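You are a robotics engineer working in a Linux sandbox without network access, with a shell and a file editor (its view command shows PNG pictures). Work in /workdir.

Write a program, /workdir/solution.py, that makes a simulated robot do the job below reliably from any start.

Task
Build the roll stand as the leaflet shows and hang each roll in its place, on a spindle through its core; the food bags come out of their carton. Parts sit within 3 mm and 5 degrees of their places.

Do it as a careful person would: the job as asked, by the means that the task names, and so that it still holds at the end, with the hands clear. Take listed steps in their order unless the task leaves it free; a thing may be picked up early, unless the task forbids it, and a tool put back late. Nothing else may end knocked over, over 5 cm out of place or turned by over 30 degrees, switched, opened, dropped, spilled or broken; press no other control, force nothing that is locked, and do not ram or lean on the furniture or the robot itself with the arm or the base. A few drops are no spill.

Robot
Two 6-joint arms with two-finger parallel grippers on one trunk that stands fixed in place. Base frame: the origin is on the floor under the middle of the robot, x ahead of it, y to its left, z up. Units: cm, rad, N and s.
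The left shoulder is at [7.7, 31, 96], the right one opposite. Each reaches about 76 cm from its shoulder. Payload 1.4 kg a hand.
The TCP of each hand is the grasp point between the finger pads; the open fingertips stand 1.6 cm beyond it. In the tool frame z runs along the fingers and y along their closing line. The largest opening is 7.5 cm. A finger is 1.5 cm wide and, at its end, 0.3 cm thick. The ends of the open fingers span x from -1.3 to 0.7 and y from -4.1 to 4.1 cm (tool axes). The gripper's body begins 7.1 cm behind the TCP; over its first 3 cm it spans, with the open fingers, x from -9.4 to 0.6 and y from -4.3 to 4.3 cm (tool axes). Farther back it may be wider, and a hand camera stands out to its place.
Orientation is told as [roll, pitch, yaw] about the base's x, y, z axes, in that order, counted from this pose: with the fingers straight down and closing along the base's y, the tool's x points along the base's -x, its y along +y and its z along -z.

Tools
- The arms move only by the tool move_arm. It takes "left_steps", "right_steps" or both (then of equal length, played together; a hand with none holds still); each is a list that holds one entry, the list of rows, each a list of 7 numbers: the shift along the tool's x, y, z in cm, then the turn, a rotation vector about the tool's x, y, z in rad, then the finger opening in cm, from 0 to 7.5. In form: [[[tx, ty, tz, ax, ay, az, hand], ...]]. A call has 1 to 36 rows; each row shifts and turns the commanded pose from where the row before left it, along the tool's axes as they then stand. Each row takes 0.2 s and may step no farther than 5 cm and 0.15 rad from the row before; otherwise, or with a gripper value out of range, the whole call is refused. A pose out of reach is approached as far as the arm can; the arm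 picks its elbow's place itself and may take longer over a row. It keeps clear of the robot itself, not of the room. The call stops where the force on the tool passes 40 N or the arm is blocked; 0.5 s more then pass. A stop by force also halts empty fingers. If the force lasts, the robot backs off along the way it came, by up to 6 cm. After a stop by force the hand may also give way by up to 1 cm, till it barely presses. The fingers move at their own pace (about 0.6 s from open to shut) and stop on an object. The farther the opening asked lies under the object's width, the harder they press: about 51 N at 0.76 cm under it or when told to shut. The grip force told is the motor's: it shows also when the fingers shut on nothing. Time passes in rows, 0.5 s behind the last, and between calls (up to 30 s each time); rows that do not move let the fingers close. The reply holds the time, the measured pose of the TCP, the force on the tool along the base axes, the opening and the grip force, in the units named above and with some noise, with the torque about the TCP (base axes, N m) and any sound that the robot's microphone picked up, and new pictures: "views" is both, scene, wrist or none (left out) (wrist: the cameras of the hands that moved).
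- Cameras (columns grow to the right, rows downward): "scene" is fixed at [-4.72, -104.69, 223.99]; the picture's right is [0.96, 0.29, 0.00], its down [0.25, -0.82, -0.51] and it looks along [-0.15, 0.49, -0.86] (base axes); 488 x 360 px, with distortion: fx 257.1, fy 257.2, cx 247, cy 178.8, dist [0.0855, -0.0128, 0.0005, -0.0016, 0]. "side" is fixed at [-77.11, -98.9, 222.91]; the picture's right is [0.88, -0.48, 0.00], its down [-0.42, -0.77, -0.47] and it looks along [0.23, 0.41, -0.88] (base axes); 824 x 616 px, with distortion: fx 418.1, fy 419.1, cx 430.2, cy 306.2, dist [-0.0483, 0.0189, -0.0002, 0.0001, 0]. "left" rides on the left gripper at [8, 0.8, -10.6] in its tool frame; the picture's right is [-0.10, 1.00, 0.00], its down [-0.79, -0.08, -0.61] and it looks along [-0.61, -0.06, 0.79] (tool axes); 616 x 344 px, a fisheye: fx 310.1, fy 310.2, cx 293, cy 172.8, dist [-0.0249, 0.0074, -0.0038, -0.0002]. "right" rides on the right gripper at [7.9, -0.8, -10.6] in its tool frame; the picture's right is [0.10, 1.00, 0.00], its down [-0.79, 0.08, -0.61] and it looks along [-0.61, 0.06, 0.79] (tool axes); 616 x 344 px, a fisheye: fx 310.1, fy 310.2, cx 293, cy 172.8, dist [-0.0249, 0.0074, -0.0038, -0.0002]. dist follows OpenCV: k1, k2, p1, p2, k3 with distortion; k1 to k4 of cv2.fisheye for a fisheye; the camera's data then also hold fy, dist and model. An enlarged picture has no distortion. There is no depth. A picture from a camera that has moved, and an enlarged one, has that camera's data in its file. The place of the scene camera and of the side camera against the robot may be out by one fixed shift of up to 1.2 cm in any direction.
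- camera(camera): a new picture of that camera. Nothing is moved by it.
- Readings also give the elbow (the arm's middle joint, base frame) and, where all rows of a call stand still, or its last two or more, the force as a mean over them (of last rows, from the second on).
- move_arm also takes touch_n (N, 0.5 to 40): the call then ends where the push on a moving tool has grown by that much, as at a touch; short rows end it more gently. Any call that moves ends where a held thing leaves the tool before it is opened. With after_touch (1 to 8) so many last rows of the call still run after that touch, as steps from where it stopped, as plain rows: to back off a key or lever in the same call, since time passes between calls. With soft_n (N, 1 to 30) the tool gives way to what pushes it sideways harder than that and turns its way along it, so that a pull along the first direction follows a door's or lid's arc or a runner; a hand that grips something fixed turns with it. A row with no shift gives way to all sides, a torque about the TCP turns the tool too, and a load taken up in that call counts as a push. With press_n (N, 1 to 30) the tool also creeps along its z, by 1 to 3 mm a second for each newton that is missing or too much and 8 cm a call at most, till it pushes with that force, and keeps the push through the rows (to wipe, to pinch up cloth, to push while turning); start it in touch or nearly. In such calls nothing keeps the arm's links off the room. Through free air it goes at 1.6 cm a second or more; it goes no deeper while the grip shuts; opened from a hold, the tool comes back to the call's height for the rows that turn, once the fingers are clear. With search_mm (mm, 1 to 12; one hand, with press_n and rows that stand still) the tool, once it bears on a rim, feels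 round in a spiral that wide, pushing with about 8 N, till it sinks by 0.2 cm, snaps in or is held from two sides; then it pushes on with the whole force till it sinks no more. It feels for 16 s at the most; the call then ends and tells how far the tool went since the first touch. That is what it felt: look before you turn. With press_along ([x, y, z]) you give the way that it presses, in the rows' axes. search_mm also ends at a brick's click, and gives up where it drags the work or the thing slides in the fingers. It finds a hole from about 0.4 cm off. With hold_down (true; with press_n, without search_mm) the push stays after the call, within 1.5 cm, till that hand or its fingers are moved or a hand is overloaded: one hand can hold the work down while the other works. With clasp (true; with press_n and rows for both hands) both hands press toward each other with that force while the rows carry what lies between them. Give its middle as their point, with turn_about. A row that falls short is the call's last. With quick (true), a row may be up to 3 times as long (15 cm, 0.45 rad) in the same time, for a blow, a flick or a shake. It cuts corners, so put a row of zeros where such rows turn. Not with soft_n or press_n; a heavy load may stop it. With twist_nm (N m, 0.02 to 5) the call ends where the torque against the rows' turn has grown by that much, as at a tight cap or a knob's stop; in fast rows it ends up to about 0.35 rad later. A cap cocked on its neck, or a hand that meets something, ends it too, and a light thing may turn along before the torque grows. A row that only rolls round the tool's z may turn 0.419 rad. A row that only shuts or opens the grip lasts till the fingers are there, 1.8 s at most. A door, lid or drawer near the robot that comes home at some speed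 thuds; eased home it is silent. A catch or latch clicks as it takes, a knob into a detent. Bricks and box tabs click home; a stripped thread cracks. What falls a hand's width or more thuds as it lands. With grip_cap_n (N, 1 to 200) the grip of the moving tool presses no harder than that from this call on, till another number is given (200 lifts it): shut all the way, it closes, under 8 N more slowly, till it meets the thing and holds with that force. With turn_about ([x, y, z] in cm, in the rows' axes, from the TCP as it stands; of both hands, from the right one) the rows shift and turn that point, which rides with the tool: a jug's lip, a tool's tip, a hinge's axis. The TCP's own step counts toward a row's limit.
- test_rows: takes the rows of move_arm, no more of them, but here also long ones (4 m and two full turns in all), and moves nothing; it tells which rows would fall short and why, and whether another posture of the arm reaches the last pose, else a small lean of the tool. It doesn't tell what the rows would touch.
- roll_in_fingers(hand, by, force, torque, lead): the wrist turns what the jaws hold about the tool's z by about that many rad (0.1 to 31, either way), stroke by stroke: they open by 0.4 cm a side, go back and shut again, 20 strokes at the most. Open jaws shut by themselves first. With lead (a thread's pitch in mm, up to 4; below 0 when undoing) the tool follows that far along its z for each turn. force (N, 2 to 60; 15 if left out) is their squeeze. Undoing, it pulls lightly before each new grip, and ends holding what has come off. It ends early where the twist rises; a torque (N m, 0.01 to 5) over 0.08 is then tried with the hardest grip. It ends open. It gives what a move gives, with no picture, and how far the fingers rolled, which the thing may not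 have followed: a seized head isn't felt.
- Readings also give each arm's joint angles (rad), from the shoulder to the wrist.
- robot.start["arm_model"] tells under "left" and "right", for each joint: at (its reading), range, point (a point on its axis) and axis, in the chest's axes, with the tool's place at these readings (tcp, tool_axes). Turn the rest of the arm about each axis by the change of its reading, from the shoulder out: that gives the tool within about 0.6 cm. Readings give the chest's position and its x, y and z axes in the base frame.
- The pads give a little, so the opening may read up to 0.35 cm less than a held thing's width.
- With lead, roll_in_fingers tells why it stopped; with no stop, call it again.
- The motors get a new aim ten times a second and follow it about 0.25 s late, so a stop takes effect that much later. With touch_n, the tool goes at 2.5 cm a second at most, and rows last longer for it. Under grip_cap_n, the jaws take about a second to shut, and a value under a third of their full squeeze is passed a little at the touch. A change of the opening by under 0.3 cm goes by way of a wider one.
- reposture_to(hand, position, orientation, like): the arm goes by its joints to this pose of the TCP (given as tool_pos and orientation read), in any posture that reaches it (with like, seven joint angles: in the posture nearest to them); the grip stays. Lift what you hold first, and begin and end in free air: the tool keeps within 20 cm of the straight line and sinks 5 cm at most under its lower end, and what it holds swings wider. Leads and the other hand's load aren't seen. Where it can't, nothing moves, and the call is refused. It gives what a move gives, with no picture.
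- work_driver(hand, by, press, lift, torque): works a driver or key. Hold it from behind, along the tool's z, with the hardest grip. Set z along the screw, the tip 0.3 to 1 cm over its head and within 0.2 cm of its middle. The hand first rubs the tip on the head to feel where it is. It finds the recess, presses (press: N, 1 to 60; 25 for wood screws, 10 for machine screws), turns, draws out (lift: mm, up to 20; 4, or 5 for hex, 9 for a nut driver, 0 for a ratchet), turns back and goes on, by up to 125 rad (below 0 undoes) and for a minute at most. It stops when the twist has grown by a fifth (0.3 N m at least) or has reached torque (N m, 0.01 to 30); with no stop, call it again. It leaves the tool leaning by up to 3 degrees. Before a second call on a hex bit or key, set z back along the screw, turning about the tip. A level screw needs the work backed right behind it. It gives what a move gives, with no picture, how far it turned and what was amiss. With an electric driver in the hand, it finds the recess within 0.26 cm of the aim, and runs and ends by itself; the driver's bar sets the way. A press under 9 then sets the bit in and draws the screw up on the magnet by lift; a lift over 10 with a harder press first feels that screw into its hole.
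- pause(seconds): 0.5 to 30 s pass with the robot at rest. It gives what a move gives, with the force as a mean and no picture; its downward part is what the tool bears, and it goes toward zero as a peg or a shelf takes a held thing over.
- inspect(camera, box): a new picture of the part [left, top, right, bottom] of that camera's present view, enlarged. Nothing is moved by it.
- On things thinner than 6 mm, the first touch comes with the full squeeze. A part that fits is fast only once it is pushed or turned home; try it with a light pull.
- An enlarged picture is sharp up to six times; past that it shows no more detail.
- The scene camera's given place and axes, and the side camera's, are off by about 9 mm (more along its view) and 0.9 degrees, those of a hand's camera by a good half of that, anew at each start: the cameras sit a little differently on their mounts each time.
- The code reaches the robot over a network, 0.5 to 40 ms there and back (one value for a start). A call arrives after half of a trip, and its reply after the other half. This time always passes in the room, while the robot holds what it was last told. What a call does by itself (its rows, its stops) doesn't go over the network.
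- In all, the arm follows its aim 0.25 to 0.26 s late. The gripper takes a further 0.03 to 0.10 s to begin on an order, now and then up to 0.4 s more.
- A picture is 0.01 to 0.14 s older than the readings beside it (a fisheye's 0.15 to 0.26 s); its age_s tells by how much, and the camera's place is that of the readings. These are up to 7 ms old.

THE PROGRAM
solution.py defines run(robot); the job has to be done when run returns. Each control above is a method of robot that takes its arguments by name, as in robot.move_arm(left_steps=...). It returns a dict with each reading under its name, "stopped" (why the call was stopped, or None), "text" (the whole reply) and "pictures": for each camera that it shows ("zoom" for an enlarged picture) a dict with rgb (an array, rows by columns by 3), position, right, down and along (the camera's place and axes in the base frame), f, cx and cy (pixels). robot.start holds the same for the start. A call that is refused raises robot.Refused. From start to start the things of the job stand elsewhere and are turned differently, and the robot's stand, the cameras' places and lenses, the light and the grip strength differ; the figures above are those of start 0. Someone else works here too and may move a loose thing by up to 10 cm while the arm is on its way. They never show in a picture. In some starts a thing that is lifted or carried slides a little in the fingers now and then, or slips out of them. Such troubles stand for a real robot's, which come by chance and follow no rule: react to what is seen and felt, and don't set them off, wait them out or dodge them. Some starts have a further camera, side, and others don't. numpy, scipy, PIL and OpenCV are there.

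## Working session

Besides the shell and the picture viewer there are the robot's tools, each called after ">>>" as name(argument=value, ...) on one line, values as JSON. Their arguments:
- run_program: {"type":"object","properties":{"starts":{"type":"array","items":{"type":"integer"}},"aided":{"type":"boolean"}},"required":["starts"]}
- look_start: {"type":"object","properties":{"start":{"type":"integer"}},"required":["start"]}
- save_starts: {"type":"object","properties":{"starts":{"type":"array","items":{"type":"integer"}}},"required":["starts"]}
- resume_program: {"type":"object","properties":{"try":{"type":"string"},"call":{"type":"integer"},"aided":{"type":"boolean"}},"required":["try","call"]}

Start 0 reads:
t: 0.0
left_tool_pos: [26.77, 45.59, 96.52]
left_orientation: [0.012, 0.007, 0.0]
left_force: [-0.3, 0.2, -0.4]
left_moment: [0.01, -0.03, 0.02]
left_width: 7.51
left_grip_force: 0.1
left_joint angles: [-0.546, 0.093, 0.0, 1.787, 1.262, 1.585, -0.546]
left_elbow: [9.67, 32.37, 122.42]
right_tool_pos: [29.12, -16.4, 99.02]
right_orientation: [0.005, 0.002, 0.0]
right_force: [0.6, 0.1, 0.1]
right_moment: [-0.04, 0.02, -0.02]
right_width: 7.53
right_grip_force: 0.1
right_joint angles: [0.456, 0.131, 0.0, 1.646, 1.363, 1.566, 0.456]
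right_elbow: [10.88, -27.54, 122.21]
chest position: [0.01, -0.03, 96.01]
chest axes: [[1.0, 0.0, 0.0], [0.0, 1.0, 0.0], [0.0, 0.0, 1.0]]
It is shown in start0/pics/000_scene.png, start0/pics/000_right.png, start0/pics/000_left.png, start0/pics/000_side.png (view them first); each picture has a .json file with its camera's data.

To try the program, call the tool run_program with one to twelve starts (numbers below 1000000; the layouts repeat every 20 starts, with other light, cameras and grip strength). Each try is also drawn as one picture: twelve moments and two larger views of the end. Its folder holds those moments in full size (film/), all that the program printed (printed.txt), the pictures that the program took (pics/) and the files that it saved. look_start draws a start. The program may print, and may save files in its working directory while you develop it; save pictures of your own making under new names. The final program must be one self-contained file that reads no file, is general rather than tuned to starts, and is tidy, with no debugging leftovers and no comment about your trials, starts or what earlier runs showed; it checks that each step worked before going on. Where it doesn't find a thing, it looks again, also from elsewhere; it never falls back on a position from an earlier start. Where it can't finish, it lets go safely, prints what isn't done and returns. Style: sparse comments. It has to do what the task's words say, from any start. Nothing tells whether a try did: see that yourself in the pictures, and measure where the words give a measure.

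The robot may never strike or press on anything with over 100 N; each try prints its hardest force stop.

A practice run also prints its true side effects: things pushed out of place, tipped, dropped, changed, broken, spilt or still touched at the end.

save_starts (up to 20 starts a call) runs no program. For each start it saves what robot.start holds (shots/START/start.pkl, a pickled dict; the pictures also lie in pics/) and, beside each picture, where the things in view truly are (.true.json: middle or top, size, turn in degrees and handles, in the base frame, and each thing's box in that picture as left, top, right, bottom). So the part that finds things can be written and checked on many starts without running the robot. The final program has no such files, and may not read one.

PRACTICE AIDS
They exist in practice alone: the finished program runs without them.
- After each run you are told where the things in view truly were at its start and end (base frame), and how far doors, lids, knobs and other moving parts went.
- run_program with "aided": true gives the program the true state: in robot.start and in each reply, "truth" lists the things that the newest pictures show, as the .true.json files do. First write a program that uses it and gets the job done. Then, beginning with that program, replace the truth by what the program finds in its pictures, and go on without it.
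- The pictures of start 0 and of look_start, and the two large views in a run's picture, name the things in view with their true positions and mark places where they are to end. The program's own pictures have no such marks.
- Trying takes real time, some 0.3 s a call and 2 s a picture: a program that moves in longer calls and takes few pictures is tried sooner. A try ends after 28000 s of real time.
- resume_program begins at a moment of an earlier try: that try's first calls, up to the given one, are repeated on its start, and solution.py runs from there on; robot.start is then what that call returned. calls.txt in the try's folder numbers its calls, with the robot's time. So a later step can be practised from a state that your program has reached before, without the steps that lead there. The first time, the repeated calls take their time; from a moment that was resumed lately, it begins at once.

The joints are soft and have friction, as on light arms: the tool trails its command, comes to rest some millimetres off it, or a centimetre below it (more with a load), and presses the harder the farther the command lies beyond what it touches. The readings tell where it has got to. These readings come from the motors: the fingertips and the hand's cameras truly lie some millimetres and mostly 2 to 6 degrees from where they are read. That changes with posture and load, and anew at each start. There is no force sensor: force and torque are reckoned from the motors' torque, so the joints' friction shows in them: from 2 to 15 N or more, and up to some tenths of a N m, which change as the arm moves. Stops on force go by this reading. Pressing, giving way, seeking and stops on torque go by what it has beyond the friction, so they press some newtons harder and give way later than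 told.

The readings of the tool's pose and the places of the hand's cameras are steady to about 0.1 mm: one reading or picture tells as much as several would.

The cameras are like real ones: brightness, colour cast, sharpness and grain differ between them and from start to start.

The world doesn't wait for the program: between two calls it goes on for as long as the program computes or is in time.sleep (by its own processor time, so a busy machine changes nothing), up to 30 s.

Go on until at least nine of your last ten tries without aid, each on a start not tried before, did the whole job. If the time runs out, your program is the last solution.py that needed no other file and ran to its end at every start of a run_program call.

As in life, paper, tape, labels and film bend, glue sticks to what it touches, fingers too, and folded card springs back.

```bash
cd /workdir; ls -laR . | head -50; cat start0/pics/*.json; nproc; free -g; python3 -c "import cv2, numpy, scipy; print(cv2.__version__, numpy.__version__, scipy.__version__)"; pip list 2>/dev/null
```

```text
.:
total 16
drwxr-xr-x  4 agent agent 4096 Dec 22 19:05 .
drwxr-xr-x 22 root  root  4096 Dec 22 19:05 ..
drwxr-xr-x  2 agent agent 4096 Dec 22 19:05 pics
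drwxr-xr-x  3 agent agent 4096 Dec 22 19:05 start0

./pics:
total 8
drwxr-xr-x 2 agent agent 4096 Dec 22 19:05 .
drwxr-xr-x 4 agent agent 4096 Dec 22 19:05 ..

./start0:
total 12
drwxr-xr-x 3 agent agent 4096 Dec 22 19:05 .
drwxr-xr-x 4 agent agent 4096 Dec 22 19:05 ..
drwxr-xr-x 2 agent agent 4096 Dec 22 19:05 pics

./start0/pics:
total 1444
drwxr-xr-x 2 agent agent   4096 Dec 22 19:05 .
drwxr-xr-x 3 agent agent   4096 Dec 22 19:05 ..
-rw-r--r-- 1 agent agent    273 Jan  1  1970 000_left.json
-rw-r--r-- 1 agent agent 288179 Jan  1  1970 000_left.png
-rw-r--r-- 1 agent agent    275 Jan  1  1970 000_right.json
-rw-r--r-- 1 agent agent 274983 Jan  1  1970 000_right.png
-rw-r--r-- 1 agent agent    274 Jan  1  1970 000_scene.json
-rw-r--r-- 1 agent agent 253890 Jan  1  1970 000_scene.png
-rw-r--r-- 1 agent agent    274 Jan  1  1970 000_side.json
-rw-r--r-- 1 agent agent 628905 Jan  1  1970 000_side.png
{"position": [18.89, 46.14, 107.37], "right": [0.0969, 0.9952, 0.011], "down": [0.7919, -0.0838, 0.6049], "along": [0.603, -0.0499, -0.7962], "f": 310.1, "cx": 293.0, "cy": 172.8, "fy": 310.2, "dist": [-0.0249, 0.0074, -0.0038, -0.0002], "model": "fisheye", "age_s": 0.193}{"position": [21.12, -17.31, 109.57], "right": [-0.0984, 0.9952, 0.0056], "down": [0.7884, 0.0745, 0.6106], "along": [0.6072, 0.0645, -0.7918], "f": 310.1, "cx": 293.0, "cy": 172.8, "fy": 310.2, "dist": [-0.0249, 0.0074, -0.0038, -0.0002], "model": "fisheye", "age_s": 0.186}{"position": [-4.72, -104.69, 223.99], "right": [0.9574, 0.2888, 0.0], "down": [0.2477, -0.8214, -0.5137], "along": [-0.1483, 0.4918, -0.858], "f": 257.1, "cx": 247.0, "cy": 178.8, "fy": 257.2, "dist": [0.0855, -0.0128, 0.0005, -0.0016, 0], "model": "radial", "age_s": 0.11}{"position": [-77.11, -98.9, 222.91], "right": [0.8781, -0.4786, 0.0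], "down": [-0.422, -0.7743, -0.4715], "along": [0.2257, 0.414, -0.8818], "f": 418.1, "cx": 430.2, "cy": 306.2, "fy": 419.1, "dist": [-0.0483, 0.0189, -0.0002, 0.0001, 0], "model": "radial", "age_s": 0.061}2
               total        used        free      shared  buff/cache   available
Mem:               3           0           3           0           0           3
Swap:              0           0           0
4.12.0 2.3.5 1.16.1
```

View /workdir/start0/pics/000_scene.png

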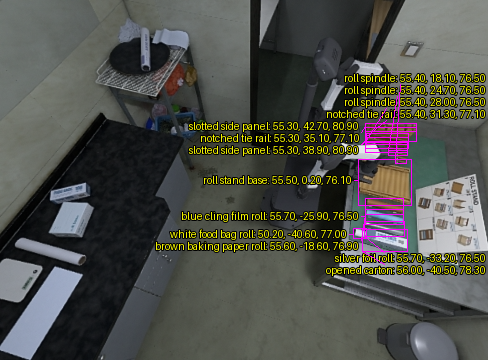

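View /workdir/start0/pics/000_side.png

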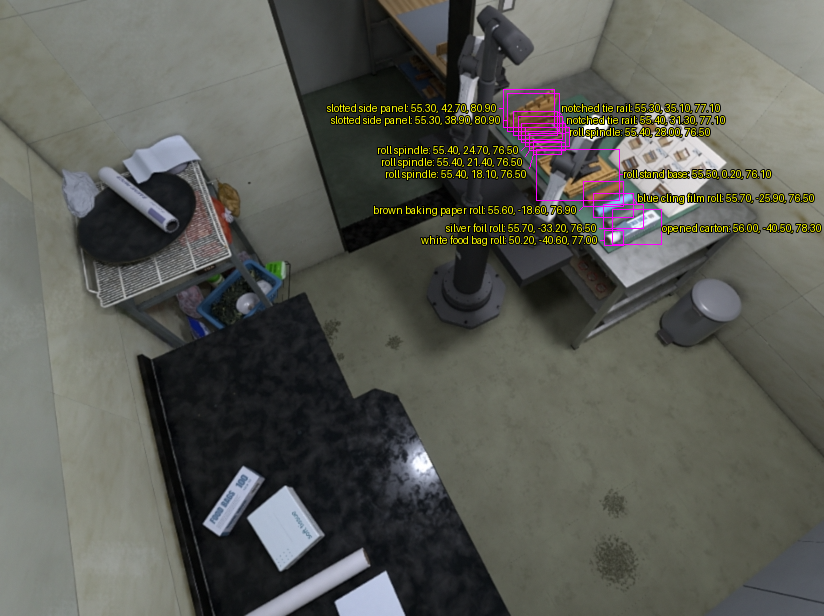

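View /workdir/start0/pics/000_left.png

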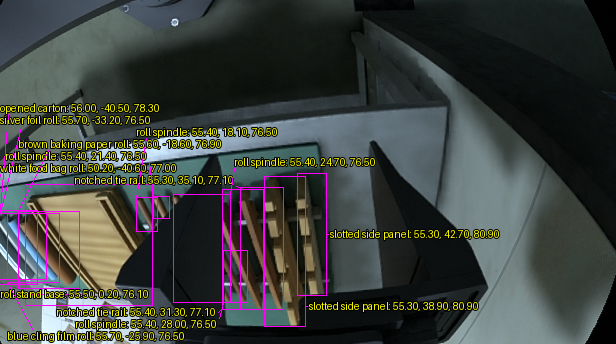

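View /workdir/start0/pics/000_right.png

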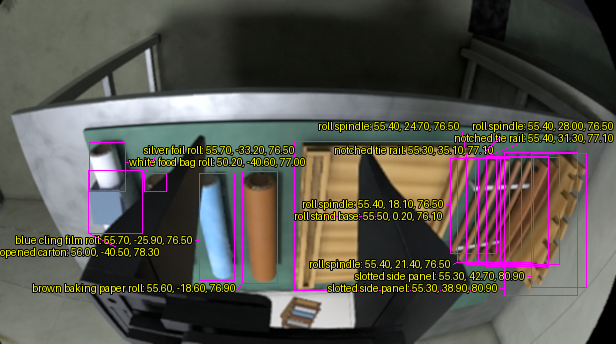

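>>> save_starts(starts=[0,1,2,3,4,5,6,7,8,9,10,11,12,13,14,15,16,17,18,19])

```text
shots/0: start.pkl, pics/000_scene.true.json, pics/000_right.true.json, pics/000_left.true.json, pics/000_side.true.json
shots/1: start.pkl, pics/000_scene.true.json, pics/000_right.true.json, pics/000_left.true.json, pics/000_side.true.json
shots/2: start.pkl, pics/000_scene.true.json, pics/000_right.true.json, pics/000_left.true.json, pics/000_side.true.json
shots/3: start.pkl, pics/000_scene.true.json, pics/000_right.true.json, pics/000_left.true.json, pics/000_side.true.json
shots/4: start.pkl, pics/000_scene.true.json, pics/000_right.true.json, pics/000_left.true.json, pics/000_side.true.json
shots/5: start.pkl, pics/000_scene.true.json, pics/000_right.true.json, pics/000_left.true.json, pics/000_side.true.json
shots/6: start.pkl, pics/000_scene.true.json, pics/000_right.true.json, pics/000_left.true.json, pics/000_side.true.json
shots/7: start.pkl, pics/000_scene.true.json, pics/000_right.true.json, pics/000_left.true.json, pics/000_side.true.json
shots/8: start.pkl, pics/000_scene.true.json, pics/000_right.true.json, pics/000_left.true.json, pics/000_side.true.json
shots/9: start.pkl, pics/000_scene.true.json, pics/000_right.true.json, pics/000_left.true.json, pics/000_side.true.json
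shots/10: start.pkl, pics/000_scene.true.json, pics/000_right.true.json, pics/000_left.true.json, pics/000_side.true.json
shots/11: start.pkl, pics/000_scene.true.json, pics/000_right.true.json, pics/000_left.true.json, pics/000_side.true.json
shots/12: start.pkl, pics/000_scene.true.json, pics/000_right.true.json, pics/000_left.true.json, pics/000_side.true.json
shots/13: start.pkl, pics/000_scene.true.json, pics/000_right.true.json, pics/000_left.true.json, pics/000_side.true.json
shots/14: start.pkl, pics/000_scene.true.json, pics/000_right.true.json, pics/000_left.true.json, pics/000_side.true.json
shots/15: start.pkl, pics/000_scene.true.json, pics/000_right.true.json, pics/000_left.true.json, pics/000_side.true.json
shots/16: start.pkl, pics/000_scene.true.json, pics/000_right.true.json, pics/000_left.true.json, pics/000_side.true.json
shots/17: start.pkl, pics/000_scene.true.json, pics/000_right.true.json, pics/000_left.true.json, pics/000_side.true.json
shots/18: start.pkl, pics/000_scene.true.json, pics/000_right.true.json, pics/000_left.true.json, pics/000_side.true.json
shots/19: start.pkl, pics/000_scene.true.json, pics/000_right.true.json, pics/000_left.true.json, pics/000_side.true.json
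```

>>> look_start(start=1)

```text
t: 0.0
left_tool_pos: [34.03, 19.93, 96.77]
left_orientation: [0.0, 0.007, 0.0]
left_force: [0.7, -0.9, -0.2]
left_moment: [0.01, -0.01, 0.02]
left_width: 7.48
left_grip_force: 0.0
left_joint angles: [0.3, 0.264, 0.0, 1.576, 1.307, 1.569, 0.3]
left_elbow: [14.49, 27.21, 121.42]
right_tool_pos: [26.6, -6.79, 96.77]
right_orientation: [-0.004, -0.005, 0.002]
right_force: [-0.5, 0.0, 0.0]
right_moment: [-0.01, 0.04, -0.01]
right_width: 7.5
right_grip_force: 0.1
right_joint angles: [0.752, 0.264, 0.0, 1.574, 1.304, 1.576, 0.75]
right_elbow: [12.24, -23.69, 121.55]
chest position: [0.02, -0.0, 95.99]
chest axes: [[1.0, 0.0, 0.0], [0.0, 1.0, 0.0], [0.0, 0.0, 1.0]]
pictures: runs/002_start1/pics/000_scene.png, runs/002_start1/pics/000_right.png, runs/002_start1/pics/000_left.png, runs/002_start1/pics/000_side.png
```

```bash
cd /workdir; ls shots/0 shots/0/pics; cat shots/0/pics/000_side.true.json; echo; python3 -c "
import pickle
d=pickle.load(open('shots/0/start.pkl','rb'))
for k,v in d.items():
    if k!='pictures': print(k, v)
for k,v in d['pictures'].items(): print(k, {a:(b if a!='rgb' else b.shape) for a,b in v.items()})
"
```

```text
shots/0:
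pics
start.pkl

shots/0/pics:
000_left.json
000_left.png
000_left.true.json
000_right.json
000_right.png
000_right.true.json
000_scene.json
000_scene.png
000_scene.true.json
000_side.json
000_side.png
000_side.true.json
{"time_s": 0.0, "things": [{"name": "roll stand base", "centre": [55.5, 0.2, 76.1], "size": [26.2, 29.6, 2.8], "yaw": -90.0, "tilt": 0, "foot_top_z": [74.7, 77.5], "box": [536, 149, 619, 200]}, {"name": "slotted side panel", "centre": [55.3, 42.7, 80.9], "size": [28.0, 1.0, 11.8], "yaw": 0.0, "tilt": 0, "foot_top_z": [75.0, 86.8], "box": [503, 89, 554, 127]}, {"name": "notched tie rail", "centre": [55.3, 35.1, 77.1], "size": [26.0, 0.8, 3.2], "yaw": 0.0, "tilt": 0, "foot_top_z": [75.5, 78.7], "box": [513, 111, 557, 135]}, {"name": "slotted side panel", "centre": [55.3, 38.9, 80.9], "size": [28.0, 1.0, 11.8], "yaw": 0.0, "tilt": 0, "foot_top_z": [75.0, 86.8], "box": [507, 93, 559, 131]}, {"name": "notched tie rail", "centre": [55.4, 31.3, 77.1], "size": [26.0, 0.8, 3.2], "yaw": 0.0, "tilt": 0, "foot_top_z": [75.5, 78.7], "box": [518, 116, 562, 139]}, {"name": "roll spindle", "centre": [55.4, 28.0, 76.5], "size": [26.2, 1.2, 1.2], "yaw": 0.0, "tilt": 9, "foot_top_z": [75.8, 77.2], "box": [521, 123, 565, 142]}, {"name": "white food bag roll", "centre": [50.2, -40.6, 77.0], "size": [20.0, 4.0, 4.0], "yaw": 0.0, "tilt": 0, "foot_top_z": [74.9, 79.0], "box": [604, 230, 623, 245]}, {"name": "roll spindle", "centre": [55.4, 24.7, 76.5], "size": [26.2, 1.2, 1.2], "yaw": 0.0, "tilt": 9, "foot_top_z": [75.8, 77.2], "box": [525, 127, 569, 146]}, {"name": "blue cling film roll", "centre": [55.7, -25.9, 76.5], "size": [20.0, 3.6, 3.6], "yaw": 0.0, "tilt": 0, "foot_top_z": [74.7, 78.3], "box": [593, 193, 633, 217]}, {"name": "roll spindle", "centre": [55.4, 21.4, 76.5],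 "size": [26.2, 1.2, 1.2], "yaw": 0.0, "tilt": 9, "foot_top_z": [75.8, 77.2], "box": [529, 133, 565, 150]}, {"name": "brown baking paper roll", "centre": [55.6, -18.6, 76.9], "size": [20.0, 4.3, 4.3], "yaw": 0.0, "tilt": 0, "foot_top_z": [74.7, 79.0], "box": [583, 181, 623, 206]}, {"name": "roll spindle", "centre": [55.4, 18.1, 76.5], "size": [26.2, 1.2, 1.2], "yaw": 0.0, "tilt": 9, "foot_top_z": [75.8, 77.2], "box": [533, 141, 561, 154]}, {"name": "silver foil roll", "centre": [55.7, -33.2, 76.5], "size": [20.0, 3.5, 3.5], "yaw": 0.0, "tilt": 0, "foot_top_z": [74.7, 78.2], "box": [603, 204, 643, 228]}, {"name": "opened carton", "centre": [56.0, -40.5, 78.3], "size": [5.4, 21.5, 7.2], "yaw": -90.0, "tilt": 0, "foot_top_z": [74.7, 81.9], "box": [612, 209, 661, 244]}]}
stopped None
text t: 0.0
left_tool_pos: [26.77, 45.59, 96.52]
left_orientation: [0.012, 0.007, 0.0]
left_force: [-0.3, 0.2, -0.4]
left_moment: [0.01, -0.03, 0.02]
left_width: 7.51
left_grip_force: 0.1
left_joint angles: [-0.546, 0.093, 0.0, 1.787, 1.262, 1.585, -0.546]
left_elbow: [9.67, 32.37, 122.42]
right_tool_pos: [29.12, -16.4, 99.02]
right_orientation: [0.005, 0.002, 0.0]
right_force: [0.6, 0.1, 0.1]
right_moment: [-0.04, 0.02, -0.02]
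right_width: 7.53
right_grip_force: 0.1
right_joint angles: [0.456, 0.131, 0.0, 1.646, 1.363, 1.566, 0.456]
right_elbow: [10.88, -27.54, 122.21]
chest position: [0.01, -0.03, 96.01]
chest axes: [[1.0, 0.0, 0.0], [0.0, 1.0, 0.0], [0.0, 0.0, 1.0]]
t 0.0
left_tool_pos [26.77, 45.59, 96.52]
left_orientation [0.012, 0.007, 0.0]
left_force [-0.3, 0.2, -0.4]
left_moment [0.01, -0.03, 0.02]
left_width 7.51
left_grip_force 0.1
left_joint angles [-0.546, 0.093, 0.0, 1.787, 1.262, 1.585, -0.546]
left_elbow [9.67, 32.37, 122.42]
right_tool_pos [29.12, -16.4, 99.02]
right_orientation [0.005, 0.002, 0.0]
right_force [0.6, 0.1, 0.1]
right_moment [-0.04, 0.02, -0.02]
right_width 7.53
right_grip_force 0.1
right_joint angles [0.456, 0.131, 0.0, 1.646, 1.363, 1.566, 0.456]
right_elbow [10.88, -27.54, 122.21]
chest position [0.01, -0.03, 96.01]
chest axes [[1.0, 0.0, 0.0], [0.0, 1.0, 0.0], [0.0, 0.0, 1.0]]
arm_model {'left': {'at': [-0.54716, 0.09303, 0.0, 1.78687, 1.26135, 1.58441, -0.54681], 'range': [[-2.58309, 3.01942], [-1.53589, 2.05949], [0.0, 0.0], [0.03491, 3.05433], [-1.53589, 1.53589], [0.03491, 3.10669], [-2.05949, 2.05949]], 'point': [[6.0, 30.0, -4.09], [7.71, 31.04, 0.0], [7.71, 31.04, 0.0], [9.8, 32.31, 26.29], [31.3, 45.4, 24.55], [34.67, 47.46, 17.15], [31.27, 45.45, 13.62]], 'axis': [[0.0, 0.0, -1.0], [-0.5202, 0.854, 0.0], [0.0, 0.0, 0.0], [-0.5202, 0.854, 0.0], [-0.5202, 0.854, 0.0], [0.854, 0.5202, 0.0003], [0.0069, -0.0118, 0.9999]], 'slides': [False, False, False, False, False, False, False], 'tcp': [26.78, 45.6, 0.55], 'tool_axes': [[-1.0, -0.0003, 0.0069], [-0.0002, 0.9999, 0.0118], [-0.0069, 0.0118, -0.9999]]}, 'right': {'at': [0.45571, 0.13073, 0.0, 1.64567, 1.3638, 1.56539, 0.45518], 'range': [[-2.58309, 3.01942], [-1.53589, 2.05949], [0.0, 0.0], [0.03491, 3.05433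], [-1.53589, 1.53589], [0.03491, 3.10669], [-2.05949, 2.05949]], 'point': [[6.0, -30.0, -4.09], [7.79, -29.12, 0.0], [7.79, -29.12, 0.0], [10.89, -27.6, 26.17], [33.52, -16.51, 27.04], [37.08, -14.77, 19.65], [33.53, -16.49, 16.11]], 'axis': [[0.0, 0.0, 1.0], [-0.4401, 0.8979, 0.0], [0.0, 0.0, 0.0], [-0.4401, 0.8979, 0.0], [-0.4401, 0.8979, 0.0], [-0.8979, -0.4401, -0.0014], [-0.0012, 0.0054, -1.0]], 'slides': [False, False, False, False, False, False, False], 'tcp': [29.11, -16.42, 3.02], 'tool_axes': [[-1.0, -0.0005, 0.0012], [-0.0005, 1.0, 0.0054], [-0.0012, 0.0054, -1.0]]}}
scene {'position': array([  -4.72, -104.69,  223.99]), 'right': array([0.9574, 0.2888, 0.    ]), 'down': array([ 0.2477, -0.8214, -0.5137]), 'along': array([-0.1483,  0.4918, -0.858 ]), 'f': 257.1, 'cx': 247.0, 'cy': 178.8, 'fy': 257.2, 'dist': array([ 0.0855, -0.0128,  0.0005, -0.0016,  0.    ]), 'model': 'radial', 'age_s': 0.11, 'rgb': (360, 488, 3)}
right {'position': array([ 21.12, -17.31, 109.57]), 'right': array([-0.0984,  0.9952,  0.0056]), 'down': array([0.7884, 0.0745, 0.6106]), 'along': array([ 0.6072,  0.0645, -0.7918]), 'f': 310.1, 'cx': 293.0, 'cy': 172.8, 'fy': 310.2, 'dist': array([-0.0249,  0.0074, -0.0038, -0.0002]), 'model': 'fisheye', 'age_s': 0.186, 'rgb': (344, 616, 3)}
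left {'position': array([ 18.89,  46.14, 107.37]), 'right': array([0.0969, 0.9952, 0.011 ]), 'down': array([ 0.7919, -0.0838,  0.6049]), 'along': array([ 0.603 , -0.0499, -0.7962]), 'f': 310.1, 'cx': 293.0, 'cy': 172.8, 'fy': 310.2, 'dist': array([-0.0249,  0.0074, -0.0038, -0.0002]), 'model': 'fisheye', 'age_s': 0.193, 'rgb': (344, 616, 3)}
side {'position': array([-77.11, -98.9 , 222.91]), 'right': array([ 0.8781, -0.4786,  0.    ]), 'down': array([-0.422 , -0.7743, -0.4715]), 'along': array([ 0.2257,  0.414 , -0.8818]), 'f': 418.1, 'cx': 430.2, 'cy': 306.2, 'fy': 419.1, 'dist': array([-0.0483,  0.0189, -0.0002,  0.0001,  0.    ]), 'model': 'radial', 'age_s': 0.061, 'rgb': (616, 824, 3)}
```

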